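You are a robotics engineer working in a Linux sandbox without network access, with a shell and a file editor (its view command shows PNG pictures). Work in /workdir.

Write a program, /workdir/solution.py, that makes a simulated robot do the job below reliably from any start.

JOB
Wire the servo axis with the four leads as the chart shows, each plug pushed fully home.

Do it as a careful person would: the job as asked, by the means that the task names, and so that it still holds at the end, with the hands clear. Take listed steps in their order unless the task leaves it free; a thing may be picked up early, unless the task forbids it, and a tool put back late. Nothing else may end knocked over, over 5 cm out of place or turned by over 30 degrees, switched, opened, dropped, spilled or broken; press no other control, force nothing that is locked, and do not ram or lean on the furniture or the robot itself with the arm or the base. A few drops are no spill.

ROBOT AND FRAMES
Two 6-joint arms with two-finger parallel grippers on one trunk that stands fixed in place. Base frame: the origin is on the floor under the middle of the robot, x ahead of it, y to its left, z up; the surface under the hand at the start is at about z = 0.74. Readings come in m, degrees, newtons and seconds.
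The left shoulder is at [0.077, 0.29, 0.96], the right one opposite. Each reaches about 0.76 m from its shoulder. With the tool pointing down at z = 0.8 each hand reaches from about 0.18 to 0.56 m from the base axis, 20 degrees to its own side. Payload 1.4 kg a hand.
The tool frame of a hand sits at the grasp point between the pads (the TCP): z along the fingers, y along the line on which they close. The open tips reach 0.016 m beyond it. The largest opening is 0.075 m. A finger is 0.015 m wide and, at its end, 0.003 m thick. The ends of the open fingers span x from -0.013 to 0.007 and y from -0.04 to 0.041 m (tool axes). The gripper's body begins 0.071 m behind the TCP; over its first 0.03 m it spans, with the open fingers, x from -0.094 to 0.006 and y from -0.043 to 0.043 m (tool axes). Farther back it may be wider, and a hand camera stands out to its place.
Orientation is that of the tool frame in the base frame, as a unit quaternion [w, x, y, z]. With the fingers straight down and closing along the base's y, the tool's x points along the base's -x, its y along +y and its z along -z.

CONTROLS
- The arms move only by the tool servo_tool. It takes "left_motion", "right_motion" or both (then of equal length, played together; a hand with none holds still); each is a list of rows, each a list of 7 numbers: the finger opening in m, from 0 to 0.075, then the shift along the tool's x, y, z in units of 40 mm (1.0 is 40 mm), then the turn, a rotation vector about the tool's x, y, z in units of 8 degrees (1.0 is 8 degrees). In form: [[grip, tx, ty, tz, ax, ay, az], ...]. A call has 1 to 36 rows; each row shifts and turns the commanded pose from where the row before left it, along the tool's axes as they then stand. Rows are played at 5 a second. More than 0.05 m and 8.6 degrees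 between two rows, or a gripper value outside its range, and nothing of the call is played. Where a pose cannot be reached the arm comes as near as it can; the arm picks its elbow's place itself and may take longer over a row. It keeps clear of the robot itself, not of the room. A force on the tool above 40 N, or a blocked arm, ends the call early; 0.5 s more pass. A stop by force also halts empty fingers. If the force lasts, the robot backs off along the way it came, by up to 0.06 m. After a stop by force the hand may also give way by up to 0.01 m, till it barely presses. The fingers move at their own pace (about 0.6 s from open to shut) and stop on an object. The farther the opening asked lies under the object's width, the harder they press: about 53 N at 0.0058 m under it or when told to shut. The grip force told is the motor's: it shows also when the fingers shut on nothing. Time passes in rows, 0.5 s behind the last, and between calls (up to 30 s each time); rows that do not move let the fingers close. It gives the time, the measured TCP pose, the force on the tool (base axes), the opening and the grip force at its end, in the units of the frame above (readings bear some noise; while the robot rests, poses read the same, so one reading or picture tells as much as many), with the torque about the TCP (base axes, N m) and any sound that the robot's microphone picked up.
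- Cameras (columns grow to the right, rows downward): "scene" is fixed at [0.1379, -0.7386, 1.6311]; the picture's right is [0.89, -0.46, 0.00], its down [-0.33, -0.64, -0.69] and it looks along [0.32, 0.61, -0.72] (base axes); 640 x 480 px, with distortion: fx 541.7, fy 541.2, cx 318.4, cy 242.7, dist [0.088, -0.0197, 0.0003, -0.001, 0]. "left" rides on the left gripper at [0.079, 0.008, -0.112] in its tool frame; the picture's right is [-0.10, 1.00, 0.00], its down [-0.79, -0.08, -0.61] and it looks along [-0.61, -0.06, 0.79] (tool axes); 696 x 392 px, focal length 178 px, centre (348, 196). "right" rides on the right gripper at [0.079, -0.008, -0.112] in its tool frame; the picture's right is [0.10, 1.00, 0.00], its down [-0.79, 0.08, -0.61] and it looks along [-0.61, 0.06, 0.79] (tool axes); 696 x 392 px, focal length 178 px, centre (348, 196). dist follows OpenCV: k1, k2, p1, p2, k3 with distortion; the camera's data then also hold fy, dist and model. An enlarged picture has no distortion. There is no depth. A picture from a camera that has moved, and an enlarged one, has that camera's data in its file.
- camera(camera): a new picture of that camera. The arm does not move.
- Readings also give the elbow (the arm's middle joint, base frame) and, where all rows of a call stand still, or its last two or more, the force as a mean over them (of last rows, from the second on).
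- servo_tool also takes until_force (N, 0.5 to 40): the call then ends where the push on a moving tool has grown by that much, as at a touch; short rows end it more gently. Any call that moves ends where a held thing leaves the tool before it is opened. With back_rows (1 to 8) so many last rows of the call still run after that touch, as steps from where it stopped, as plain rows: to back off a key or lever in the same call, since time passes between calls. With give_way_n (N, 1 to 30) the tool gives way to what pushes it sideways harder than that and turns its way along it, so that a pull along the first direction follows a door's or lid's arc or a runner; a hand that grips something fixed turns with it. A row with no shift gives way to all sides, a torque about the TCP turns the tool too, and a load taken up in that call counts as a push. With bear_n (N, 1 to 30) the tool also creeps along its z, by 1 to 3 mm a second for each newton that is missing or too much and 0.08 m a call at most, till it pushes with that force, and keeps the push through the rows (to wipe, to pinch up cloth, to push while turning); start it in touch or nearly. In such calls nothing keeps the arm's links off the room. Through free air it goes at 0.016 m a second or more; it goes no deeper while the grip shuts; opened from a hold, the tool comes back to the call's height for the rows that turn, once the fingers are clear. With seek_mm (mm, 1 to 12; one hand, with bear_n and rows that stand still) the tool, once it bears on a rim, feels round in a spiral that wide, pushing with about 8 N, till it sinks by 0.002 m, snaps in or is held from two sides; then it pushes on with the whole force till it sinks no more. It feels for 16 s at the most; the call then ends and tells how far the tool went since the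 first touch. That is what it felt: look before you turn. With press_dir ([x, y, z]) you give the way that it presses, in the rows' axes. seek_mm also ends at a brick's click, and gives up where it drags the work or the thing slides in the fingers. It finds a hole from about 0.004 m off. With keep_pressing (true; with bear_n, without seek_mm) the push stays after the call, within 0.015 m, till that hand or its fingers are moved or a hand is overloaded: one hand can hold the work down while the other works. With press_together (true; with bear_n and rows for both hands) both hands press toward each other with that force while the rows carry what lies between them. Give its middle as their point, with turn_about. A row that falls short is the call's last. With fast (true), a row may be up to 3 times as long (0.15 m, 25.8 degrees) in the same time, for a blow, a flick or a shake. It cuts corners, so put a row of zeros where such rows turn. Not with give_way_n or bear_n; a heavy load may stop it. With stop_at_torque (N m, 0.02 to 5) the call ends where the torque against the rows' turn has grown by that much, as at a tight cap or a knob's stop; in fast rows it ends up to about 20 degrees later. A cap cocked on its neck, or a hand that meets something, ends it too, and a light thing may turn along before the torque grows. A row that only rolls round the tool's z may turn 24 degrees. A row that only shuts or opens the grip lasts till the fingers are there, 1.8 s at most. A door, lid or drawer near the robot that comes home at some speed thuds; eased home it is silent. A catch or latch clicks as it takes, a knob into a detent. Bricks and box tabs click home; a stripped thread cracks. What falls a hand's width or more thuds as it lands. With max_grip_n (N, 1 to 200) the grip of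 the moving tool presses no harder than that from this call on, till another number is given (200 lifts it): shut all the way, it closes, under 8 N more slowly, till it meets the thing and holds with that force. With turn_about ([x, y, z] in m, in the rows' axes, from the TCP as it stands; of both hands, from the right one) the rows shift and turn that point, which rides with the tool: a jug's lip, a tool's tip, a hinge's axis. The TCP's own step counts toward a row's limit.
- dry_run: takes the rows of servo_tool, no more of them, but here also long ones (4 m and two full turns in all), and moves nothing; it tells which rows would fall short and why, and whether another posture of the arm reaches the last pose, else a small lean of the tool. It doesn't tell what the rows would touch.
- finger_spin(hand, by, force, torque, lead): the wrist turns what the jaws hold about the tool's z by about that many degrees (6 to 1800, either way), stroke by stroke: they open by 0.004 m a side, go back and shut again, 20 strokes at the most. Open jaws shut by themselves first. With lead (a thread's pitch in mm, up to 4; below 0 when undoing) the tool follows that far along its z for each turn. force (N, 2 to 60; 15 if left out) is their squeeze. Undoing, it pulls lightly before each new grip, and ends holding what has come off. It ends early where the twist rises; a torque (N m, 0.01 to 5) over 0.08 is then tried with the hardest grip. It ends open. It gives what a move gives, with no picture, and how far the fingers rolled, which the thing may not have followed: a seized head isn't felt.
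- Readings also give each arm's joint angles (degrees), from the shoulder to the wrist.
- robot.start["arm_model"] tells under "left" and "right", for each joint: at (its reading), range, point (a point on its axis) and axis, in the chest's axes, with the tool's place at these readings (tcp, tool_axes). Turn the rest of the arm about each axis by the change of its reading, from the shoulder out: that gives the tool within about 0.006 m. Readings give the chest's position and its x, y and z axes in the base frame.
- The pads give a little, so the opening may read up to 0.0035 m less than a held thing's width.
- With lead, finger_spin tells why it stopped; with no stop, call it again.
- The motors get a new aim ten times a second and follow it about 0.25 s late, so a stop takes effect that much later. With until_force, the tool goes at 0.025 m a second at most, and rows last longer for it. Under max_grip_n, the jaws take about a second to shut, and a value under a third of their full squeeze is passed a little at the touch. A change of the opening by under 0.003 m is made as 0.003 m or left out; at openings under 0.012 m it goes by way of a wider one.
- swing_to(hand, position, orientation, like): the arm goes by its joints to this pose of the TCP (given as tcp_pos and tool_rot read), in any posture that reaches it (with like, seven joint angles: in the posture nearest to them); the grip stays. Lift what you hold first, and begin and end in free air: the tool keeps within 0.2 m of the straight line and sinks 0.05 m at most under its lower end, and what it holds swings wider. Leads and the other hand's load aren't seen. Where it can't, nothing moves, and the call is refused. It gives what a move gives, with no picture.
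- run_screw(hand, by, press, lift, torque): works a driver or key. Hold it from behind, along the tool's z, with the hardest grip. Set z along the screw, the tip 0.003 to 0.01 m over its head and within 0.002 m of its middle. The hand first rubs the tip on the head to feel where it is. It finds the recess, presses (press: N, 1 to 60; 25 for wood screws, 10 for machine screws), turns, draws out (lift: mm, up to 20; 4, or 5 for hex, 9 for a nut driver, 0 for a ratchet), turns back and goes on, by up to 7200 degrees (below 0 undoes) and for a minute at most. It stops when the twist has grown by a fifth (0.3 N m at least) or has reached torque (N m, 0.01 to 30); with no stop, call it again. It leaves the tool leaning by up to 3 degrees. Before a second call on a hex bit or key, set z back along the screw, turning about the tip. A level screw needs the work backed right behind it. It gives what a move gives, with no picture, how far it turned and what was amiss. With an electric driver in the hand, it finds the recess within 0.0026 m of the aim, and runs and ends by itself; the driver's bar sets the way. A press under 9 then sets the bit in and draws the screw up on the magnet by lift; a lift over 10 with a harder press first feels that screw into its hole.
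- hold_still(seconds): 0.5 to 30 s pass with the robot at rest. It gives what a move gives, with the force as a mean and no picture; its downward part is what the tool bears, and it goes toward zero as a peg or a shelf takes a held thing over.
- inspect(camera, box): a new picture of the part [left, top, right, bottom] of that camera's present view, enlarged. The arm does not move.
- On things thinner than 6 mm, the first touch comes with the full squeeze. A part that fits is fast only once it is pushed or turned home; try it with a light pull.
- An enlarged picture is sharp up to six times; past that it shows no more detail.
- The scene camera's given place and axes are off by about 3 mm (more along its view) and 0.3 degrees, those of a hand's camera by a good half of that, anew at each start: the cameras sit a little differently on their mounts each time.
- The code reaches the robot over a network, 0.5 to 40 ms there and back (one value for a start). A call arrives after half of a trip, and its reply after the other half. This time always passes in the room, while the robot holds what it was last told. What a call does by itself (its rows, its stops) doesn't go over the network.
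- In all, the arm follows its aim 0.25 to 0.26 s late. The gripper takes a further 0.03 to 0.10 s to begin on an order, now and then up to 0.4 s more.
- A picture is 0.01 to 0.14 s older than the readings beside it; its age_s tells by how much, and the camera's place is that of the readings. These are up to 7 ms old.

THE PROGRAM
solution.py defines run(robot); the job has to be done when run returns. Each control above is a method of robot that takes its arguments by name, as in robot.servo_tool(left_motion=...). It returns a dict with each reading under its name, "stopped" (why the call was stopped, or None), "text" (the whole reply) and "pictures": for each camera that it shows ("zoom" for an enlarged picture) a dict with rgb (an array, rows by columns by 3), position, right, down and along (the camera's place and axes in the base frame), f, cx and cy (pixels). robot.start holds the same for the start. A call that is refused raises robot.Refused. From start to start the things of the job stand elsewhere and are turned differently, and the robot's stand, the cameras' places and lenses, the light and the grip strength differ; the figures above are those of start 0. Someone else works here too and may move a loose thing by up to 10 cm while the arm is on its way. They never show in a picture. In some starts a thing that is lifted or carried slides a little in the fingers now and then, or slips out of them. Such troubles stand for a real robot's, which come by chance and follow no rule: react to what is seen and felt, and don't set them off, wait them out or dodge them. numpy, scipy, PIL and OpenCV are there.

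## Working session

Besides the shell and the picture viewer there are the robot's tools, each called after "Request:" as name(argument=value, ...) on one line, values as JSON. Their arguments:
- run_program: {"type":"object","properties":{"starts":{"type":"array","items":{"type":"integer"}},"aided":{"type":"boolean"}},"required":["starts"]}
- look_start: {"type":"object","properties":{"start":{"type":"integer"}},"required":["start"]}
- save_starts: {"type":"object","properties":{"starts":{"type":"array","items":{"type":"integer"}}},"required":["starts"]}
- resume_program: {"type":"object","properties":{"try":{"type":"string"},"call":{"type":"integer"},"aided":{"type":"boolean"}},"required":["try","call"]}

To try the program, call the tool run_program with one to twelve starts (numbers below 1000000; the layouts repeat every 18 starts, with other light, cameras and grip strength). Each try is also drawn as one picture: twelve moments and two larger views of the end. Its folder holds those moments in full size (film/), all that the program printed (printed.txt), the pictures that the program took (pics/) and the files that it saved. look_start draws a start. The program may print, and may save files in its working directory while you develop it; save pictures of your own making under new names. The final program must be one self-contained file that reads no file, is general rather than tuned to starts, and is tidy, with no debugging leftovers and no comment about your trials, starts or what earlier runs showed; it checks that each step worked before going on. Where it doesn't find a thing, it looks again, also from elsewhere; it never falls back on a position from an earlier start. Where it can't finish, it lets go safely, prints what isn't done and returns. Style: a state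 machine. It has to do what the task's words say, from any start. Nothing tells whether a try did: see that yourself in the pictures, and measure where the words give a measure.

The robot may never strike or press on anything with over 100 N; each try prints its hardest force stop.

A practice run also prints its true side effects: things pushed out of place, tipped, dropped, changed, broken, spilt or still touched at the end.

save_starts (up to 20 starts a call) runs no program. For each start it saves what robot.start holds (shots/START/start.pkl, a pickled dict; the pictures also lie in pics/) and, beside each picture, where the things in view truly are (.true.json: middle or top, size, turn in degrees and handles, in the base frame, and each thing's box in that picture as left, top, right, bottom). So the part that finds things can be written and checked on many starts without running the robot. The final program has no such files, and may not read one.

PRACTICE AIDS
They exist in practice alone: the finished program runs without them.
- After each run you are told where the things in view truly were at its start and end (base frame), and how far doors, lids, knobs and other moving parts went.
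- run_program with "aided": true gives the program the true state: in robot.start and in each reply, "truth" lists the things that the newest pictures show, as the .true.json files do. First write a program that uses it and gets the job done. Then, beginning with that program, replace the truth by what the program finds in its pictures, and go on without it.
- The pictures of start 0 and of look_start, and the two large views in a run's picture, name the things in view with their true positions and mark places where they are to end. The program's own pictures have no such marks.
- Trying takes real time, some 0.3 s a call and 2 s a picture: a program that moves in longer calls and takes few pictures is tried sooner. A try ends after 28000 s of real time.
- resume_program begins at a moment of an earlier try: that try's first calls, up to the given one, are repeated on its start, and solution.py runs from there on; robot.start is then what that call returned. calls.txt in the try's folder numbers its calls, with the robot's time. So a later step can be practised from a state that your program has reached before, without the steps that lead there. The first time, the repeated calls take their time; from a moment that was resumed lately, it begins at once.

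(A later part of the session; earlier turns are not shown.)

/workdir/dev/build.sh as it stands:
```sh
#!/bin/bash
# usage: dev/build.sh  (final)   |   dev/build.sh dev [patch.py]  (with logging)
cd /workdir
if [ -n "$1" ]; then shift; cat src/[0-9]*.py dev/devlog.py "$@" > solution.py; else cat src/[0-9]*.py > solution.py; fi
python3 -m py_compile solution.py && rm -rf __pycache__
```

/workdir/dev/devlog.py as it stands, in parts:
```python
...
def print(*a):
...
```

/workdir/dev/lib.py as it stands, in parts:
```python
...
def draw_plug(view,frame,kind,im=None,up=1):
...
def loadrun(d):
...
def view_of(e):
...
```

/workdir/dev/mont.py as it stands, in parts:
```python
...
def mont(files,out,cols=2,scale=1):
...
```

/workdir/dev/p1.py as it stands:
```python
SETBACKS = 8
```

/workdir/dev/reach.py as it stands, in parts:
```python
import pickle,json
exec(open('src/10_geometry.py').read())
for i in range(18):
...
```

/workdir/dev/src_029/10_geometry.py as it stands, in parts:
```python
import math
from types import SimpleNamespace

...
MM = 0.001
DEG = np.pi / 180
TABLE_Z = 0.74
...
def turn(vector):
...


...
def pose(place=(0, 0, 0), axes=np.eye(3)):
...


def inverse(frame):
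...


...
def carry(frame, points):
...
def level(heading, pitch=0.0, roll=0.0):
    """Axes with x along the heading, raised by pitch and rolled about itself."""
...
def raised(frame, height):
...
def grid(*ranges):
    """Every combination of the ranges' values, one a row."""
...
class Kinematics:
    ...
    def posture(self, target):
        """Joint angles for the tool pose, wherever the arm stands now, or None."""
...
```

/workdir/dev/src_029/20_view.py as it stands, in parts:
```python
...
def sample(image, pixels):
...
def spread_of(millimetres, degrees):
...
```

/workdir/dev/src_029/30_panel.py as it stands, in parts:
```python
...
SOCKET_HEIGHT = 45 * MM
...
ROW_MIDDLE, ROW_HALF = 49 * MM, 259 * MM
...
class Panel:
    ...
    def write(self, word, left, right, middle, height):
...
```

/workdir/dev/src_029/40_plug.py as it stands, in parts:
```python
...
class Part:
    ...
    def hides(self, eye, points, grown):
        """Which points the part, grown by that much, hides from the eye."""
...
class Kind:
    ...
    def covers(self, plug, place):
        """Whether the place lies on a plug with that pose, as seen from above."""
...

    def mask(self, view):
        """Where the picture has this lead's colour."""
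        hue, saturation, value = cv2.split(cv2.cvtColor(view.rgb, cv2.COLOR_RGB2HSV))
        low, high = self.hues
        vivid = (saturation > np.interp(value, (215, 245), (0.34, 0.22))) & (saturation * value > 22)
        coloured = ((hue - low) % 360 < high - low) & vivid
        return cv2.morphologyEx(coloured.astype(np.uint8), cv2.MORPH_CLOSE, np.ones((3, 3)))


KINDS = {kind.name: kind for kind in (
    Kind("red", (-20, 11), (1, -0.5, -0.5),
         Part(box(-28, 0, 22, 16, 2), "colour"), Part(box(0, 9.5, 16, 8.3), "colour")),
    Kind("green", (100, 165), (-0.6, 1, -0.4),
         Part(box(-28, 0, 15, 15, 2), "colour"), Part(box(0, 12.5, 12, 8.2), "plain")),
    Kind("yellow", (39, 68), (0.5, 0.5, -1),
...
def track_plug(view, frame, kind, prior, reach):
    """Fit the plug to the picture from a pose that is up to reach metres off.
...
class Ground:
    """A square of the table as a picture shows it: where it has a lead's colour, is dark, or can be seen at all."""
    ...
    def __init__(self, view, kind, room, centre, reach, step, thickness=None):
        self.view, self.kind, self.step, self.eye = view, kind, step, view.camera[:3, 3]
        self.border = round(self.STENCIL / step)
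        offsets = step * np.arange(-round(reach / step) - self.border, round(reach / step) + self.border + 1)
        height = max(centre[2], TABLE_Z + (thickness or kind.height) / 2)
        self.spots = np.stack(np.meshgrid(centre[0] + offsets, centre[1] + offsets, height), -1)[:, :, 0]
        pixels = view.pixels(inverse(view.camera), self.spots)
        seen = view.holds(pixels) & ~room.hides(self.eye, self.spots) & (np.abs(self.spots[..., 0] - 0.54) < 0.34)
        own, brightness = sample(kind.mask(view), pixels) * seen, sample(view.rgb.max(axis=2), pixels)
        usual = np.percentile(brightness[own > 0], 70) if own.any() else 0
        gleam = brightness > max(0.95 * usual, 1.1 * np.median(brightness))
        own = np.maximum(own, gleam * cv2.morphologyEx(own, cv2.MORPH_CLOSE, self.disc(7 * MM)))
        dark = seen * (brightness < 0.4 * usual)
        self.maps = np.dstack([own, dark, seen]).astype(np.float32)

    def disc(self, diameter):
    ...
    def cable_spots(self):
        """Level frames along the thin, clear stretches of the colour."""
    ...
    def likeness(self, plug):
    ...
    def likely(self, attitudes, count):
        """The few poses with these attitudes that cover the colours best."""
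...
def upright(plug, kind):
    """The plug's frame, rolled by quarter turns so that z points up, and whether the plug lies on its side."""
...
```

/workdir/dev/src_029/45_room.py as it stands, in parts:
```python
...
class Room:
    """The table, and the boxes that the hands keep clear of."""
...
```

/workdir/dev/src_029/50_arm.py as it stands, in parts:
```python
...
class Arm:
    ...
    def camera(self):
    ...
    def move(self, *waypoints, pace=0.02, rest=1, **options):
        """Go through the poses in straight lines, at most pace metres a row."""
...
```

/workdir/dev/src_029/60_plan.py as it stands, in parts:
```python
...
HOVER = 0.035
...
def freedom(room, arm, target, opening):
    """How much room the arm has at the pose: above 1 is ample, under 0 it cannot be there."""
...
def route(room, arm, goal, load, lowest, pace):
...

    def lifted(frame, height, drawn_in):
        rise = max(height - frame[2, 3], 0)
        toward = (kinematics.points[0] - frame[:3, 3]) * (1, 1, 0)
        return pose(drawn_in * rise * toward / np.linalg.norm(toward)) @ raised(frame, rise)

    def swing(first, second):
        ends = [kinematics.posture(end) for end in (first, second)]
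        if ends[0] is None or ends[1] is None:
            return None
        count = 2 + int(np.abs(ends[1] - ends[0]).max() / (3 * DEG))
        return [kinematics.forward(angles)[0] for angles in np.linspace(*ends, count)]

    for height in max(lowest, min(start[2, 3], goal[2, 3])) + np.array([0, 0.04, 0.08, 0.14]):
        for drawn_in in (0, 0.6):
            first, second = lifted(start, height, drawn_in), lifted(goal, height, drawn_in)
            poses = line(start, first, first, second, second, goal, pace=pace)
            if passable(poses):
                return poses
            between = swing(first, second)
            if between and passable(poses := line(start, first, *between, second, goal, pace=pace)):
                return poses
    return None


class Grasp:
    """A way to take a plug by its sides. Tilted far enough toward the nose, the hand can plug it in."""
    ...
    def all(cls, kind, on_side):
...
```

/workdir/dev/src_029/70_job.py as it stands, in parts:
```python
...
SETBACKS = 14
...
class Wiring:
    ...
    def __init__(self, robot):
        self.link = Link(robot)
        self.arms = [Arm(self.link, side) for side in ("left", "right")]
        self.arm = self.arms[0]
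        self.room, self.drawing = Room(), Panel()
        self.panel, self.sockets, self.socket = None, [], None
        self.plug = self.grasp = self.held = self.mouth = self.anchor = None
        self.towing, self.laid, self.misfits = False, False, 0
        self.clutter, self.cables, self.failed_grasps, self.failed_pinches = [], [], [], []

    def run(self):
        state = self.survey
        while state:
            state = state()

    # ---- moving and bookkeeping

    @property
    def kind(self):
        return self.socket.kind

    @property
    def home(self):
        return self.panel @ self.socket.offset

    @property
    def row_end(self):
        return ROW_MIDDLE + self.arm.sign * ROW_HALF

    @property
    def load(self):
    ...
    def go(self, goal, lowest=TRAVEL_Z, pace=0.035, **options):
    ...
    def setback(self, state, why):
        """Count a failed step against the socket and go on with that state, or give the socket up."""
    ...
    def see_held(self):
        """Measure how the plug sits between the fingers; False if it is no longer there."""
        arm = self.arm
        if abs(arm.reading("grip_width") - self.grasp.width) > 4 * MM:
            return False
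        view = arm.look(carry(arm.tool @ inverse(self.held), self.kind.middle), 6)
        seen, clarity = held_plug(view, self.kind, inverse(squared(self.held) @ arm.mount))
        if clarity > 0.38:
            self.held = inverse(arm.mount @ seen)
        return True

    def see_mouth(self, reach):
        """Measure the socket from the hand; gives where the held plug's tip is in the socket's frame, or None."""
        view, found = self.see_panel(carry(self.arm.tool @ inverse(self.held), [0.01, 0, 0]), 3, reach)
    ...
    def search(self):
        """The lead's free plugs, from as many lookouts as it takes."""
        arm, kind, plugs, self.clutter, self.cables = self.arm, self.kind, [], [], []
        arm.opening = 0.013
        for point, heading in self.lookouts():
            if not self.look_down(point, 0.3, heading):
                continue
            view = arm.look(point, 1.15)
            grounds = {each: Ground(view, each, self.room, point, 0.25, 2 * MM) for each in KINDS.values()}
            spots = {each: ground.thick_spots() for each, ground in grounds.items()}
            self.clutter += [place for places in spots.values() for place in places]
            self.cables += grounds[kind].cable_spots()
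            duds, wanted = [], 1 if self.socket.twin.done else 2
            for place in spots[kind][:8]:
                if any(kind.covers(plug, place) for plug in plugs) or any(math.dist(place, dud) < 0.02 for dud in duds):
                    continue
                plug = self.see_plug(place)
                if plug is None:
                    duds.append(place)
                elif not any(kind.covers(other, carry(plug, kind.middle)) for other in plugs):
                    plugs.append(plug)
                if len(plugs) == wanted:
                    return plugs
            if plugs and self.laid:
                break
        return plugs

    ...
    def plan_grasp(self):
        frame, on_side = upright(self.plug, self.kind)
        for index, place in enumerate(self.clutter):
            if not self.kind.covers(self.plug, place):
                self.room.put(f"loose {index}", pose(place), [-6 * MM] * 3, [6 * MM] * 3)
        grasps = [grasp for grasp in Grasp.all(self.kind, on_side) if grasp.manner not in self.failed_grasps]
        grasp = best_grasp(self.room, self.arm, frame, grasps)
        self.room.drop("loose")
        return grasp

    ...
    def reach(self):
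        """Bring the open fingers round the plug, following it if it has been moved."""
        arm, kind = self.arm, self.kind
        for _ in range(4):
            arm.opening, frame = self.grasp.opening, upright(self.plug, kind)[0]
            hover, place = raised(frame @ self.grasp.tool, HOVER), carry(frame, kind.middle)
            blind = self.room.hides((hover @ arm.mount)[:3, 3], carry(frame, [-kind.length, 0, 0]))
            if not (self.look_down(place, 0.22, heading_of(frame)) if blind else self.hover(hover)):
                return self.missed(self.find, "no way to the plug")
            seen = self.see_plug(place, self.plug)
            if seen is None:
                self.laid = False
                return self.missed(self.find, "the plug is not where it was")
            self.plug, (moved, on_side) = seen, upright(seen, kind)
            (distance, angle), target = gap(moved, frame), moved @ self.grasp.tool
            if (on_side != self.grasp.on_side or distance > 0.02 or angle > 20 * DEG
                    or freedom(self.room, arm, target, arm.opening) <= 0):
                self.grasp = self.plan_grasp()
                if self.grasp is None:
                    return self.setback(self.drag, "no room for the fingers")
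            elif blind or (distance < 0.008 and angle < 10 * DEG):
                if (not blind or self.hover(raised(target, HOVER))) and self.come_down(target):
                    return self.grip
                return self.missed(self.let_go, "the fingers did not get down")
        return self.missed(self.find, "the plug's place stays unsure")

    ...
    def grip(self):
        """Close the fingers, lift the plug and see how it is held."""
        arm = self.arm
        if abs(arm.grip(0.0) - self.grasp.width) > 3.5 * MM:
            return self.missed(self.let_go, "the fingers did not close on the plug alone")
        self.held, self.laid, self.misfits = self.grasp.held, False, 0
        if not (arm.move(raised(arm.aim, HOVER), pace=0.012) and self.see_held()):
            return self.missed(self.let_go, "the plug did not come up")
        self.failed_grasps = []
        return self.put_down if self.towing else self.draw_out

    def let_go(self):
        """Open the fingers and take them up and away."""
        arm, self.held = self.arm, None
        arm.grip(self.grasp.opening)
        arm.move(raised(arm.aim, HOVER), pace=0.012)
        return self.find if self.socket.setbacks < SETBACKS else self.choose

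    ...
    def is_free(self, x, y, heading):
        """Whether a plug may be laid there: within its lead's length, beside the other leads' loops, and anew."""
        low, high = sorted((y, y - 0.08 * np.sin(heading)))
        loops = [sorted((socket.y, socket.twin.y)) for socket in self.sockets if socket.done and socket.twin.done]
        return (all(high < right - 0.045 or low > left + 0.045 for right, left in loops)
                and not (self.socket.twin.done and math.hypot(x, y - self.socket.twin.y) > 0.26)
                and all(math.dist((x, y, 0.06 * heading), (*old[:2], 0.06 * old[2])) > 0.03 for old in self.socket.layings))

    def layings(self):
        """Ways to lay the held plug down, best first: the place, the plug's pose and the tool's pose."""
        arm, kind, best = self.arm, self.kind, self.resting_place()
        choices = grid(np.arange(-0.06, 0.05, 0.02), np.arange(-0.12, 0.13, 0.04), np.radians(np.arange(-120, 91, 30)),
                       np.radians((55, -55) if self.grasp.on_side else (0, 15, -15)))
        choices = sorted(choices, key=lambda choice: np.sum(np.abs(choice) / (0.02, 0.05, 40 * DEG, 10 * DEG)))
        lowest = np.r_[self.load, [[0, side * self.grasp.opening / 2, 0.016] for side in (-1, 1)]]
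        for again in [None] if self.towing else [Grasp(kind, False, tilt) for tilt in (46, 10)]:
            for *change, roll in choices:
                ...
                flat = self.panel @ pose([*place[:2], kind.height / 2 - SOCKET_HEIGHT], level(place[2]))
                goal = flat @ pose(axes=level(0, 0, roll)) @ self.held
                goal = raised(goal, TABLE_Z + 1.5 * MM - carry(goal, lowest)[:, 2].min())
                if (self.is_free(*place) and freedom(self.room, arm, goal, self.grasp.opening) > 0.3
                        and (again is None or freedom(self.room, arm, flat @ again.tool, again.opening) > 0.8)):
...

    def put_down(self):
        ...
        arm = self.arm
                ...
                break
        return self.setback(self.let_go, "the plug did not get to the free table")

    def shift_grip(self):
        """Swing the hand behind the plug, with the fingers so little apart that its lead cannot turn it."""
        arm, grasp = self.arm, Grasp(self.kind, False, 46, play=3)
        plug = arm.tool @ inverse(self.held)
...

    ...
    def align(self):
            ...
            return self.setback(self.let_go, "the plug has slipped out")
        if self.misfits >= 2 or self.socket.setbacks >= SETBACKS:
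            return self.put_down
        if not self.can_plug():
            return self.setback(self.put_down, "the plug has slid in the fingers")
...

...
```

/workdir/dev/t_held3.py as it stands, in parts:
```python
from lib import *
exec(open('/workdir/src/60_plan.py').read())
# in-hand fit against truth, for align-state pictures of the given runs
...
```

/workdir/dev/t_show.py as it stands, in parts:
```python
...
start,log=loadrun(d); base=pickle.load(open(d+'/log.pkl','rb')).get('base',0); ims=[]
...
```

```bash
cd /workdir/dev; ./tr.sh 029_start5 293 330 | grep -v '^[A-Z]'; python3 t_show.py 029_start5 3 0.6 328 330 337 347: 350:
```

```text
 plug 296 [444.6 436.2 748.4] [148.4 -2.4 -1.8] true [[457 430 748] 149.0 90]
 plug 297 [400.8 409.3 748.8] [127.8 0.4 0.3] true [[412 405 748] 127.0 90]
 grasp 10 0 0 True 18 False true [[412 405 748] 127.0 90 [457 430 748] 149.0 90]
 plug 299 [444.4 436.1 749] [149.7 0.1 -0.4] true [[457 430 748] 149.0 90]
 held 305 True tip [-13 0.2 -6.4] [-10 -1 -1.3] w 0.0211 0.8
 plug 313 [331.3 247.6 750.6] [-139.7 3.4 1.2] true [[343 243 748] 40.0 90]
 plug 314 [305.5 319.6 751] [-155.6 0.7 -0.6] true [[318 316 748] 24.0 90]
 grasp 10 0 0 True 18 False true [[318 316 748] 24.0 90 [343 243 748] 40.0 90]
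 plug 316 [305.7 319.2 748.2] [-155.6 0.1 -0.2] true [[318 316 748] 24.0 90]
 held 320 True tip [-12.9 -0.2 -7.5] [-9 -0 -0] w 0.0211 0.74
 plug 327 [338.4 247.5 750.1] [-122.1 -2.3 1.1] true [[350 244 748] 57.0 90]
 plug 328 [307.1 299 748.6] [-127.1 6.6 -0] true [[319 296 748] 52.0 90]
 grasp -20 0 0 False 18 False true [[319 296 748] 52.0 90 [350 244 748] 57.0 90]
 plug 330 [307 301 747.3] [-126.8 1.3 -0.4] true [[319 296 748] 52.0 90]
```

View /workdir/v/m.png

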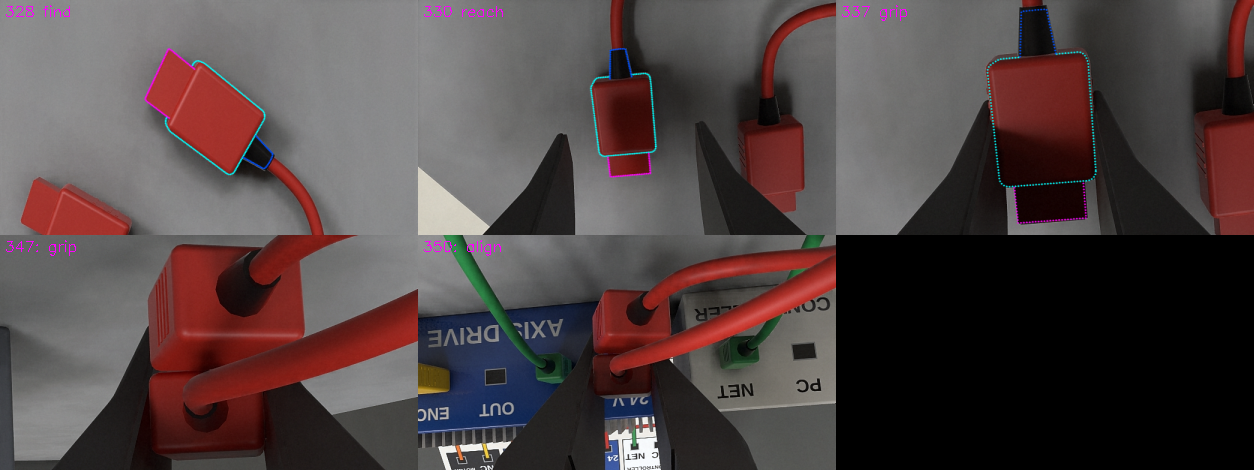

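```bash
cd /workdir/dev; ./tr.sh 029_start8 497 512; ./tr.sh 029_start13 99 160 | grep -v '^[A-Z]' | cut -c1-150 | head -24
```

```text
CHOOSE controller NET call 497
FIND drive 24 V call 497
 plug 500 [478.5 301.1 745.9] [90 0.3 -0.6] true [[473 310 748] 91.0 90]
 plug 503 [386.3 189.5 750.1] [138.3 2.3 -0.3] true [[386 191 748] 140.0 90]
 grasp 46 0 0 False 10 False true [[386 191 748] 140.0 90 [473 310 748] 91.0 90]
REACH drive 24 V call 503
 ! 504 None ['heard: thud']
 plug 505 [476.9 297.6 747] [90 -0.1 0.8] true [[473 310 748] 91.0 90]
 SETBACK the fingers did not get down
LET_GO drive 24 V call 506
FIND drive 24 V call 508
 plug 511 [478.5 300.8 745.9] [89.8 0.3 -0.6] true [[473 310 748] 91.0 90]
 plug 514 [388.5 183 751.7] [137.9 1.6 0.7] true [[386 191 748] 140.0 90]
 grasp 42 0 0 False 18 False true [[386 191 748] 140.0 90 [473 310 748] 91.0 90]
 plug 102 [643.2 -395.3 751.2] [-84.6 0.5 1.9] true [[646 -383 750] -83.0 90]
 plug 103 None true [[557 -396 750] -82.0 90]
 plug 106 [554.2 -404.9 750.2] [-88 5.4 4.4] true [[557 -396 750] -82.0 90]
 grasp -5 0 0 False 18 False tow true [[557 -396 750] -82.0 90 [646 -383 750] -83.0 90]
 plug 108 [554.7 -403.3 751.8] [-82.6 0.9 6.2] true [[557 -396 750] -82.0 90]
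 held 112 True tip [-20 0.4 -8.3] [-5 -0 -0] w 0.0186 0.68
 plug 119 None true [[329 -498 750] -89.0 90]
 plug 120 None true [[436 -448 750] -62.0 90]
 plug 123 None true [[329 -498 750] -89.0 90]
 plug 124 None true [[436 -448 750] -62.0 90]
 plug 129 None true [[329 -498 750] -89.0 90]
 plug 130 None true [[436 -448 750] -62.0 90]
 plug 133 None true [[436 -448 750] -62.0 90]
 plug 134 None true [[329 -498 750] -89.0 90]
 plug 135 None true [[329 -498 750] -89.0 90]
 plug 140 None true [[329 -498 750] -89.0 90]
 plug 141 None true [[329 -498 750] -89.0 90]
 SETBACK no plug to take hold of
 grasp -5 0 0 False 18 False tow true [[329 -498 750] -89.0 90 [436 -448 750] -62.0 90]
 SETBACK the fingers did not close on the cable
 plug 157 None true [[329 -498 750] -89.0 90]
 plug 158 [431.5 -455.7 751.2] [-62.7 1 -1.2] true [[436 -448 750] -62.0 90]
 plug 159 None true [[329 -498 750] -89.0 90]
 plug 162 None true [[329 -498 750] -89.0 90]
```

```bash
cd /workdir/dev; python3 - <<'E'
import pickle
L=pickle.load(open('/workdir/runs/029_start8/log.pkl','rb'))['log']
for c in (503,504,505,506,507,508,509):
    e=L[c-1]; r=e['readings']
    print(c,e['name'],r['time'],r['left_tcp_pos'],r['left_wrist_force'],len(e['args'].get('left_motion',[])),e['out'].get('heard'),[(t['name'],t['centre']) for t in e['out'].get('truth',[]) if 'green' in t['name'] and 'plug' in t['name']])
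E
python3 t_show.py 029_start13 3 0.6 119: 120: 123: 129: 157: 158
```

```text
503 inspect 972.0 [0.4424, 0.3016, 0.9063] [0.9, -15.4, -6.2] 0 None [('green plug', [0.515, -0.033, 0.787]), ('green plug', [0.445, 0.299, 0.887])]
504 servo_tool 977.8 [0.4732, 0.3065, 0.7946] [0.7, -0.7, 1.1] 18 thud [('green plug', [0.515, -0.037, 0.784]), ('green plug', [0.504, 0.136, 0.749])]
505 inspect 977.8 [0.4732, 0.3065, 0.7946] [0.7, -0.7, 1.1] 0 None [('green plug', [0.515, -0.037, 0.784]), ('green plug', [0.504, 0.136, 0.749])]
506 servo_tool 980.3 [0.4731, 0.2911, 0.758] [-1.2, 1.1, 1.6] 7 None [('green plug', [0.515, -0.037, 0.784]), ('green plug', [0.504, 0.136, 0.749])]
507 servo_tool 981.5 [0.4731, 0.2911, 0.758] [0.0, 0.4, 1.6] 3 None [('green plug', [0.515, -0.037, 0.784]), ('green plug', [0.504, 0.136, 0.749])]
508 servo_tool 982.8 [0.4718, 0.2911, 0.7868] [1.9, 0.6, 0.3] 4 None [('green plug', [0.515, -0.037, 0.784]), ('green plug', [0.504, 0.136, 0.749])]
509 servo_tool 985.4 [0.5224, 0.2566, 0.8885] [0.3, -0.6, -0.3] 10 None [('green plug', [0.515, -0.037, 0.784]), ('green plug', [0.504, 0.136, 0.749])]
```

View /workdir/v/m.png

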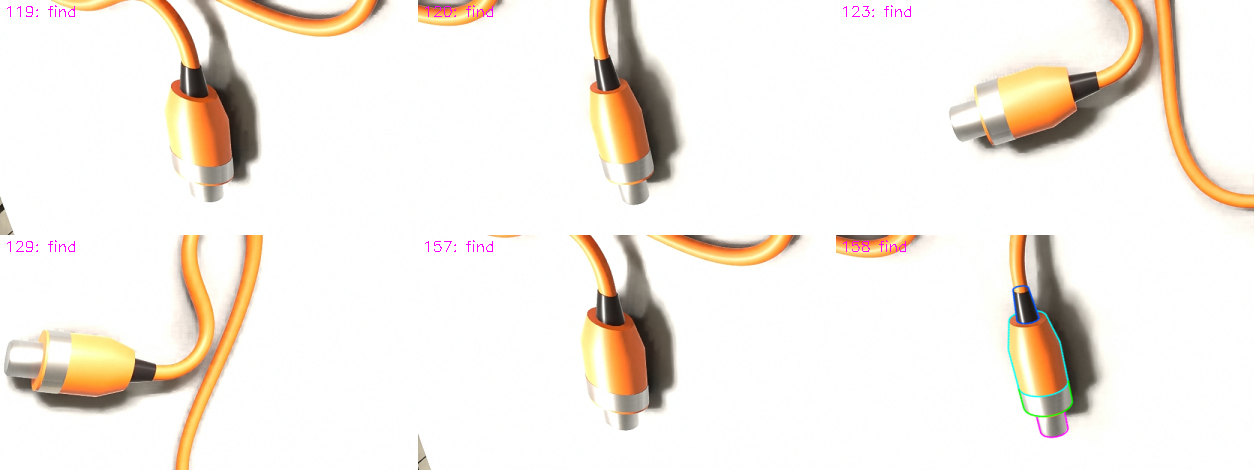

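```bash
cd /workdir; python3 - <<'E'
import re
def sub(f,a,b):
    s=open(f).read(); assert s.count(a)==1,(f,a,s.count(a)); open(f,'w').write(s.replace(a,b))
P='src/40_plug.py'; J='src/70_job.py'; R='src/60_plan.py'
# overexposure
sub(P,'''    def mask(self, view):
        """Where the picture has this lead's colour."""
        hue, saturation, value = cv2.split(cv2.cvtColor(view.rgb, cv2.COLOR_RGB2HSV))
        low, high = self.hues
        vivid = (saturation > np.interp(value, (215, 245), (0.34, 0.22))) & (saturation * value > 22)
        coloured = ((hue - low) % 360 < high - low) & vivid
''','''    def mask(self, view, slack=0):
        """Where the picture has this lead's colour; burnt-out pixels may be off in hue by the slack."""
        hue, saturation, value = cv2.split(cv2.cvtColor(view.rgb, cv2.COLOR_RGB2HSV))
        low, high = self.hues
        vivid = (saturation > np.interp(value, (215, 245), (0.34, 0.22))) & (saturation * value > 22)
        coloured = ((hue - low) % 360 < high - low + slack * (value > 235)) & vivid
''')
sub(P,'''        usual = np.percentile(''','''        own = np.maximum(own, sample(kind.mask(view, 25), pixels) * cv2.dilate(own, self.disc(18 * MM)))
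        usual = np.percentile(''')
# route
sub(R,'''        for drawn_in in (0, 0.6):
            first, second = lifted(start, height, drawn_in), lifted(goal, height, drawn_in)
''','''        for first, second in itertools.product(lifts(start, height), lifts(goal, height)):
''')
sub(R,'''    def lifted(frame, height, drawn_in):
        rise = max(height - frame[2, 3], 0)
        toward = (kinematics.points[0] - frame[:3, 3]) * (1, 1, 0)
        return pose(drawn_in * rise * toward / np.linalg.norm(toward)) @ raised(frame, rise)
''','''    def lifts(frame, height):
        """Poses at that height above the frame: straight up, drawn toward the shoulder, or away from it."""
        rise, toward = height - frame[2, 3], (kinematics.points[0] - frame[:3, 3]) * (1, 1, 0)
        if rise <= 0:
            return [frame]
        poses = (pose(share * rise * toward / np.linalg.norm(toward)) @ raised(frame, rise) for share in (0, 0.6, -0.8))
        return [each for each in poses if kinematics.posture(each) is not None]
''')
sub('src/10_geometry.py','import math\n','import itertools\nimport math\n')
# held clarity
sub(J,'''            self.held = inverse(arm.mount @ seen)
        return True
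''','''            self.held = inverse(arm.mount @ seen)
        elif self.socket.setbacks < 4:
            self.misfits += 1
        return True
''')
sub(J,'''        if self.misfits >= 2 or self.socket.setbacks >= SETBACKS:
            return self.put_down
''','''        if self.misfits >= 2 or self.socket.setbacks >= SETBACKS:
            return self.setback(self.put_down, "the plug has to be taken anew")
''')
# reach
sub(J,'''        arm, kind = self.arm, self.kind
        for _ in range(4):
''','''        arm, kind, lost = self.arm, self.kind, False
        for _ in range(5):
''')
sub(J,'''            blind = self.room.hides((hover @ arm.mount)[:3, 3], carry(frame, [-kind.length, 0, 0]))
''','''            blind = lost or self.room.hides((hover @ arm.mount)[:3, 3], carry(frame, [-kind.length, 0, 0]))
''')
sub(J,'''            if seen is None:
                self.laid = False
''','''            if seen is None and not blind:
                lost = True
                continue
            if seen is None:
                self.laid = False
''')
sub(J,'''        frame, on_side = upright(self.plug, self.kind)
        for index''','''        """The best way to take the plug among the other loose things; None too if it hangs at the table's edge."""
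        frame, on_side = upright(self.plug, self.kind)
        x, _, z = carry(frame, self.kind.middle)
        if x < 0.24 or z < TABLE_Z + MM:
            return None
        for index''')
sub(J,'''        self.held, self.laid, self.misfits = self.grasp.held, False, 0
''','''        self.held, self.laid, self.misfits = self.grasp.held, False, 0
        self.clutter = [place for place in self.clutter if not self.kind.covers(self.plug, place)]
''')
sub(J,'''        """Open the fingers and take them up and away."""
        arm, self.held = self.arm, None
        arm.grip(self.grasp.opening)
        arm.move(raised(arm.aim, HOVER), pace=0.012)
''','''        """Open the fingers, draw them out the way they point, and take them up."""
        arm, self.held = self.arm, None
        arm.grip(self.grasp.opening)
        back = arm.aim @ pose([0, 0, -0.025])
        if freedom(self.room, arm, back, arm.opening) <= 0:
            back = raised(arm.aim, 0.015)
        arm.move(back, raised(back, 0.02), pace=0.012)
''')
sub(J,'''        """Whether a plug may be laid there: within its lead's length, beside the other leads' loops, and anew."""
''','''        """Whether a plug may be laid there: within its lead's length, beside other plugs and loops, and anew."""
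        middle = carry(self.panel @ pose([x, y, -SOCKET_HEIGHT], level(heading)), self.kind.middle)
''')
sub(J,'''        return (all(high < right - 0.045 or low > left + 0.045 for right, left in loops)
''','''        return (all(high < right - 0.045 or low > left + 0.045 for right, left in loops)
                and all(math.dist(middle, place) > 0.045 for place in self.clutter)
''')
sub(J,'''        choices = grid(np.arange(-0.06, 0.05, 0.02), np.arange(-0.12, 0.13, 0.04), np.radians(np.arange(-120, 91, 30)),
                       np.radians((55, -55) if self.grasp.on_side else (0, 15, -15)))
        choices = sorted(choices, key=lambda choice: np.sum(np.abs(choice) / (0.02, 0.05, 40 * DEG, 10 * DEG)))
        lowest = np.r_[self.load, [[0, side * self.grasp.opening / 2, 0.016] for side in (-1, 1)]]
''','''        rolls = np.radians((55, -55) if self.grasp.on_side else (0, 15, -15)) * (-1) ** len(self.socket.layings)
        choices = grid(np.arange(-0.06, 0.05, 0.02), np.arange(-0.12, 0.13, 0.04), np.arange(-120, 91, 30) * DEG, rolls)
        choices = sorted(choices, key=lambda choice: np.sum(
            np.abs(choice - (0, 0, 0, rolls[0])) / (0.02, 0.05, 40 * DEG, np.ptp(rolls) / 3)))
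        tilt = -np.arcsin(self.held[2, 0])
        hand = self.held @ pose(axes=turn([0, tilt - np.clip(tilt, -15 * DEG, 46 * DEG), 0]))
''')
sub(J,'''                goal = flat @ pose(axes=level(0, 0, roll)) @ self.held
                goal = raised(goal, TABLE_Z + 1.5 * MM - carry(goal, lowest)[:, 2].min())
''','''                goal = self.grounded(flat @ pose(axes=level(0, 0, roll)) @ hand)
''')
sub(J,'''    def layings(self):
''','''    def grounded(self, tool):
        """The pose straight under the tool's in which the plug or an open finger all but touches the table."""
        lowest = np.r_[self.load, [[0, side * self.grasp.opening / 2, 0.016] for side in (-1, 1)]]
        return raised(tool, TABLE_Z + 1.5 * MM - carry(tool, lowest)[:, 2].min())

    def layings(self):
''')
sub(J,'''                break
        return self.setback(self.let_go, "the plug did not get to the free table")
''','''                break
        if freedom(self.room, arm, self.grounded(arm.aim), self.grasp.opening) > 0:
            self.go(self.grounded(arm.aim), lowest=0, pace=0.01)
        return self.setback(self.let_go, "the plug did not get to the free table")
''')
sub(J,'Grasp(self.kind, False, 46, play=3)','Grasp(self.kind, False, 46, play=5)')
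sub(J,'''            self.cables += grounds[kind].cable_spots()
''','''            self.cables += [spot for spot in grounds[kind].cable_spots()
                            if arm.sign * (carry(inverse(self.panel), spot[:3, 3])[1] - ROW_MIDDLE) > -0.08]
''')
E
cat dev/t_lie.py; sed -n 1,40p src/30_panel.py
```

```text
from lib import *
# usage: t_lie.py [-a] run...   refits every see_plug picture, shows the bad ones
def room_of(d):
    P=pickle.load(open(d+'/log.pkl','rb'))['panel']; room=Room()
    for i,(l,r,fr,dp,top) in enumerate(CASES): room.put(f'd{i}',P,np.array([fr,r,-60])*MM,np.array([dp,l,top])*MM)
    return room,P
ims=[];errs=[];tt=0;n=0
for d in sys.argv[1:]:
    d='/workdir/runs/'+d; start,log=loadrun(d); room,P=room_of(d); base=pickle.load(open(d+'/log.pkl','rb')).get('base',0)
    for i,e in enumerate(log):
        if 'place' not in e: continue
        k=KINDS[e['notes']['colour']]; v=view_of(e)
        tr=[t for t in e['out'].get('truth',[]) if t['name']==k.name+' plug']
        room.drop('seat')
        for t in e['out'].get('truth',[]):
            if t['name'].endswith('plug') and t['centre'][2]>.778:
                K=KINDS[t['name'].split()[0]]; room.put('seat'+str(t['centre']),pose([P[0,3],t['centre'][1],.785]),(-K.length-.012,-K.width/2-.003,-.011),(0,K.width/2+.003,.011))
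        tr=[t for t in tr if t['centre'][2]<.778 and np.linalg.norm(e['place']-t['centre'])<.06]
        t0=time.time(); G=Ground(v,k,room,e['place'],.03,MM); F=G.plug(e['expected']); tt+=time.time()-t0; n+=1
        bad=(F is None)!=(not tr); msg=''
        if F is not None and tr:
            c=carry(F,[(k.nose-k.length)/2,0,0]); t=min(tr,key=lambda t:np.linalg.norm(c-t['centre'])); a=hpr(F)
            er=np.r_[(c-t['centre'])*1000,wrap((a[0]-t['yaw']-90)*DEG)/DEG,a[1]-t['tilt']+90,a[2]*(not k.is_round),G.score]; errs.append(er); msg=er.round(1)
            bad=np.abs(er[:3]).max()>14 or abs(er[3])>12 or abs(er[4])>15 or abs(er[5])>25
        if bad:
            print(d[-10:],base+i+1,k.name,e['notes']['state'],'old',e['plug'] is not None,'new',F is not None,'true',len(tr),msg)
            im=v.rgb.clip(0,255).astype(np.uint8).copy()
            if F is not None: im=draw_plug(v,inverse(v.camera)@F,k,im)
            im=cv2.resize(im,None,fx=.55,fy=.55,interpolation=cv2.INTER_AREA); cv2.putText(im,str(base+i+1),(4,16),0,.5,(255,0,255),1); ims.append(im)
errs=np.array(errs); print(n,len(ims),'time',tt/n,'med',np.median(errs,0),'mad',1.5*np.median(np.abs(errs-np.median(errs,0)),0),'low scores',np.sort(errs[:,6])[:8])
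if ims: mont(ims[:16],'/workdir/v/m.png',4)


# ---------------------------------------------------------------- the devices' front panel
# The four fronts lie in one plane. Its frame has x into the devices, y to the left and z up,
# with the origin in the drive's middle socket. The tables below are in millimetres.

SOCKET_HEIGHT = 45 * MM
# left edge, right edge, grey of the front, grey of its lettering
FRONTS = ((308, 234, 85, 200), (220, 126, 175, 40), (112, -112, 68, 205), (-126, -210, 48, 215))
# left edge, right edge, front, back, height of the top
CASES = ((308, 234, 0, 112, 35), (220, 126, 0, 102, 35), (112, -112, 0, 122, 35), (102, -102, 6, 116, 45),
         (-126, -210, 0, 135, 42))
ROW_MIDDLE, ROW_HALF = 49 * MM, 259 * MM
OPENINGS = {"red": (18.0, 9.9), "green": (13.7, 9.9), "yellow": (17.0, 7.3), "orange": (13.7, 13.7)}
SOCKETS = {
    "supply OUT": (271, "red"),
    "controller PC": (195, "green"),
    "controller NET": (151, "green"),
    "drive 24 V": (86, "red"),
    "drive IN": (43, "green"),
    "drive OUT": (0, "green"),
    "drive ENC": (-43, "yellow"),
    "drive MOTOR": (-86, "orange"),
    "motor ENC": (-146, "yellow"),
    "motor MOTOR": (-190, "orange"),
}
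# word, left end, right end, height of its middle, height of its letters
WORDS = (
    ("OUT", 282.3, 259.4, 21.2, 7.7), ("PC", 201.9, 187.9, 21.2, 7.7), ("NET", 161.7, 139.9, 21.2, 7.7),
    ("24 V", 97.4, 74.7, 21.2, 7.7), ("IN", 47.9, 38.2, 21.1, 7.7), ("OUT", 11.3, -11.6, 21.2, 7.7),
    ("ENC", -32, -54.2, 21.2, 7.7), ("MOTOR", -68.2, -104.3, 21.1, 7),
    ("ENC", -135, -157.3, 21.2, 7.7), ("MOTOR", -172.2, -208.3, 21.1, 7),
    ("POWER", 303.5, 273, -28.6, 5.8), ("SUPPLY", 270.2, 238.2, -28.7, 5.8),
    ("CONTROLLER", 214.7, 131.3, -28.7, 8.3), ("AXIS", 46.3, 9, -28.8, 11.4),
    ("DRIVE", 2.7, -45.7, -28.8, 11.4), ("SERVO", -130.2, -165, -28.8, 7),
    ("MOTOR", -168.9, -205.6, -28.8, 7),
)
# the typeface: where a letter's ink begins and ends, and how far the next letter begins
LETTERS = {
    "A": (5, 142, 148), "C": (8, 140, 148), "D": (14, 139, 148), "E": (14, 129, 137), "I": (14, 43, 57),
```

```bash
cd /workdir/dev; sed -i 's/,G.score\]/,0]/; s/wrap((a\[0\]-t\[.yaw.\]-90)\*DEG)\/DEG/wrap(2*(a[0]-t["yaw"]-90)*DEG)\/2\/DEG/; s/np.abs(er\[:3\]).max()>14/np.abs(er[:3]).max()>18/' t_lie.py; time python3 t_lie.py 029_start13 029_start5 029_start0 029_start9 2>&1 | tail -20
```

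```text
029_start0 106 orange reach old False new False true 1 
029_start9 38 yellow find old True new True true 1 [-16.1 -18.9   1.6  -2.4   3.9  -2.2   0. ]
029_start9 40 yellow reach old True new True true 1 [-18.8 -19.    0.3  -3.2   0.   -0.5   0. ]
029_start9 74 yellow reach old True new True true 1 [-18.7 -14.9   1.   -2.4  -0.1  -0.2   0. ]
029_start9 100 orange find old True new True true 1 [-19.  -29.7  -2.6  -3.7   1.7  -0.    0. ]
029_start9 101 orange find old True new True true 1 [-22.7 -23.1   2.8  -2.5  -0.7   0.    0. ]
029_start9 103 orange reach old True new True true 1 [-22.3 -24.7   2.6  -2.2  -0.4   0.    0. ]
029_start9 117 orange find old True new True true 1 [-19.1 -10.9   4.9  -2.3  -0.9  -0.    0. ]
029_start9 118 orange find old True new True true 1 [-19.3 -20.1   3.8  -2.6   0.6   0.    0. ]
029_start9 120 orange reach old True new True true 1 [-22.2 -20.5   1.6  -3.2  -0.3   0.    0. ]
029_start9 151 orange reach old True new True true 1 [-19.5 -14.    0.6  -2.5   0.1  -0.    0. ]
029_start9 187 green reach old True new True true 1 [ 14.3 -18.1  -1.2  -2.4   0.6  -1.7   0. ]
029_start9 260 red find old True new True true 1 [ 15.  -36.4   2.8 -60.9  19.7 -23.4   0. ]
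029_start9 261 red find old False new False true 1 
029_start9 264 red find old True new True true 1 [ 12.  -33.    3.7  88.9  28.1  -0.5   0. ]
029_start9 266 red reach old True new True true 1 [ 18.1 -22.5   1.8  -1.4   0.7   0.7   0. ]
029_start9 268 red reach old True new True true 1 [ 17.4 -24.7  -0.3  -2.    0.8   0.5   0. ]
029_start9 280 red find old True new True true 1 [ 14.  -21.7  -2.6  -2.6   1.3  -0.6   0. ]
029_start9 282 red reach old True new True true 1 [ 11.9 -23.1  -0.   -2.2  -0.8   0.    0. ]
150 28 time 0.498535844484965 med [-3.14 -3.66  0.4  -0.65  0.6   0.    0.  ] mad [12.96 10.13  1.85  1.64  0.98  0.52  0.  ] low scores [0. 0. 0. 0. 0. 0. 0. 0.]
real	1m18.735s
user	1m17.883s
sys	0m0.744s
```

```bash
cd /workdir/dev; python3 t_lie.py 029_start13 2>&1 | cut -c1-110 | tail -14; cd ..; python3 - <<'E'
def sub(f,a,b):
    s=open(f).read(); assert s.count(a)==1,(f,a,s.count(a)); open(f,'w').write(s.replace(a,b))
J='src/70_job.py'
sub(J,'''        state = self.survey
        while state:
            state = state()
''','''        state = self.survey
        while state:
            try:
                state = state()
            except Exception as error:
                state = self.recover(state, error)

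    def recover(self, state, error):
        """The state to go on with after a refused call or a computation that broke down."""
        self.errors += 1
        print(f"The step '{state.__name__}' failed: {error}")
        if self.errors > 6:
            print("Not done: the steps keep failing.")
            return None
        if self.socket is None:
            return self.survey if self.errors < 3 else self.finish
        return self.setback(self.choose if self.held is None else self.let_go, "starting afresh")
''')
sub(J,'''        self.towing, self.laid, self.misfits = False, False, 0
''','''        self.towing, self.laid, self.misfits, self.errors = False, False, 0, 0
''')
E
grep -n "def list_sockets" -A14 src/70_job.py | tail -4; dev/build.sh dev dev/p1.py
```

```text
29_start13 129 orange find old False new False true 1 
29_start13 135 orange find old False new False true 1 
29_start13 140 orange find old False new False true 1 
29_start13 159 orange find old False new False true 1 
29_start13 163 orange find old False new False true 1 
29_start13 168 orange find old False new False true 1 
29_start13 174 orange find old False new False true 1 
29_start13 183 orange find old False new False true 1 
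29_start13 287 red find old False new False true 1 
51 9 time 0.46132969856262207 med [-2.9  -6.11  0.62 -1.12  0.87  0.    0.  ] mad [4.58 2.63 1.84 0.58 0.73 0.
240-
241-    def choose(self):
242-        """Take up the next socket. An arm fills all of its sockets, then looks at each of them once more."""
243-        if self.link.heard("pop"):
```

```bash
cd /workdir/dev; cat > t_x.py <<'E'
from lib import *
start,log=loadrun('/workdir/runs/029_start13'); ims=[]
room=Room()
for c in (129,135,140,159,163,287):
    e=log[c-1]; v=view_of(e); k=KINDS[e['notes']['colour']]
    G=Ground(v,k,room,e['place'],.03,MM)
    out=[]
    for guess in G.likely([level(h*DEG) for h in range(0,360,12)],2):
        g=inverse(v.camera)@guess
        fr,body,nose=track_plug(v,g,k,(g,spread_of(6,10)),4*MM)
        out.append((round(float(G.likeness(guess)),2),round(float(G.likeness(v.camera@fr)),2),round(float(body),2),round(float(nose),2)))
        if len(out)==1: im=draw_plug(v,fr,k)
    print(c,out)
    m=cv2.resize((G.maps*255).astype(np.uint8),(392,392))
    ims.append(cv2.resize(np.hstack([im,m]),None,fx=.55,fy=.55,interpolation=cv2.INTER_AREA))
mont(ims,'/workdir/v/m.png',2)
E
python3 t_x.py
```

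```text
129 [(-0.1, -0.13, 0.05, 0.05), (-0.1, -0.21, 0.27, 0.24)]
135 [(0.18, 0.12, 0.55, 0.04), (0.17, 0.04, 0.27, 0.15)]
140 [(0.28, 0.3, 0.91, 0.31), (-0.04, -0.02, 0.16, 0.09)]
159 [(-0.0, -0.0, 0.0, 0.03), (0.0, 0.0, 0.0, 0.0)]
163 [(0.01, -0.03, 0.11, 0.06), (-0.02, 0.02, 0.07, 0.05)]
287 [(0.32, 0.27, 0.63, 0.22), (0.2, 0.23, 0.31, 0.16)]
```

View /workdir/v/m.png

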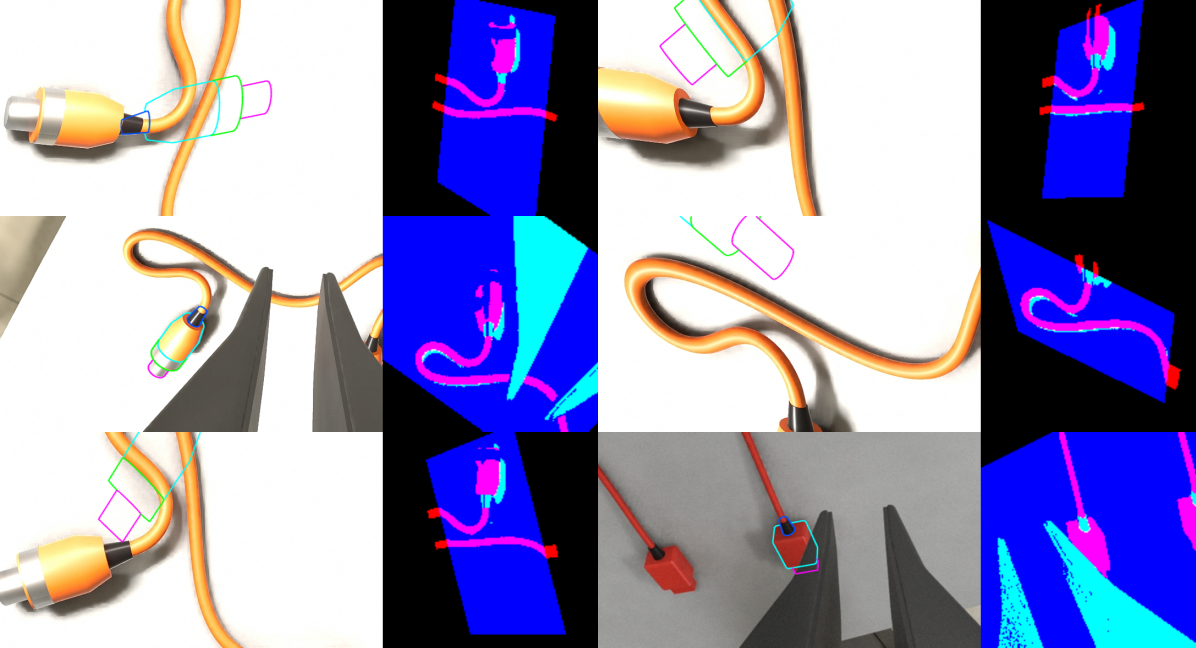

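```bash
cd /workdir; python3 - <<'E'
def sub(f,a,b):
    s=open(f).read(); assert s.count(a)==1,(f,a,s.count(a)); open(f,'w').write(s.replace(a,b))
sub('src/40_plug.py','sample(kind.mask(view, 25), pixels) * cv2.dilate(own, self.disc(18 * MM)))','sample(kind.mask(view, 35), pixels) * seen * cv2.dilate(own, self.disc(18 * MM)))')
E
cd dev; python3 t_x.py; python3 - <<'E'
from lib import *
start,log=loadrun('/workdir/runs/029_start13')
e=log[139]; v=view_of(e); print(e['balance'])
h=cv2.cvtColor(v.rgb,cv2.COLOR_RGB2HSV)
for x in range(290,330,4): print(v.rgb[245,x].round(),h[245,x].round(2))
E
```

```text
129 [(-0.1, -0.13, 0.05, 0.05), (-0.09, -0.24, 0.27, 0.24)]
135 [(-0.03, -0.04, 0.08, 0.03), (-0.08, -0.1, 0.49, 0.04)]
140 [(0.28, 0.3, 0.91, 0.31), (-0.04, -0.02, 0.16, 0.09)]
159 [(-0.0, -0.0, 0.0, 0.03), (0.0, 0.0, 0.0, 0.0)]
163 [(-0.17, -0.18, 0.17, 0.06), (-0.17, -0.18, 0.25, 0.22)]
287 [(0.32, 0.27, 0.63, 0.22), (0.2, 0.23, 0.31, 0.16)]
[1. 1. 1.]
[250. 227. 207.] [ 28.09   0.17 249.94]
[255. 255. 187.] [ 60.14   0.27 255.1 ]
[255. 255. 224.] [ 60.3    0.12 255.1 ]
[255. 255. 254.] [ 68.28   0.   255.1 ]
[255. 255. 255.] [128.99   0.   255.1 ]
[255. 255. 254.] [ 68.28   0.   255.1 ]
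[255. 255. 210.] [ 60.21   0.18 255.1 ]
[255. 250. 159.] [ 56.97   0.38 254.94]
[253. 229. 125.] [ 48.81   0.51 252.94]
[255. 215. 103.] [ 44.26   0.6  254.94]
```

```bash
cd /workdir; python3 - <<'E'
def sub(f,a,b):
    s=open(f).read(); assert s.count(a)==1,(f,a,s.count(a)); open(f,'w').write(s.replace(a,b))
sub('src/40_plug.py','gleam = brightness > max(0.95 * usual, 1.1 * np.median(brightness))','gleam = brightness > min(max(0.95 * usual, 1.1 * np.median(brightness)), 245)')
E
cd dev; python3 t_x.py | sed -n 3p; python3 t_lie.py 029_start13 2>&1 | cut -c1-110 | tail -12; cd ..; dev/build.sh dev dev/p1.py
```

```text
140 [(0.57, 0.59, 0.91, 0.31), (0.24, 0.26, 0.16, 0.09)]
29_start13 129 orange find old False new False true 1 
29_start13 135 orange find old False new False true 1 
29_start13 159 orange find old False new False true 1 
29_start13 163 orange find old False new False true 1 
29_start13 168 orange find old False new False true 1 
29_start13 174 orange find old False new False true 1 
29_start13 183 orange find old False new False true 1 
29_start13 287 red find old False new False true 1 
51 8 time 0.4366485838796578 med [-3.   -6.1   0.58 -1.17  0.89  0.    0.  ] mad [4.58 2.62 1.88 0.66 0.72 0.0
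```

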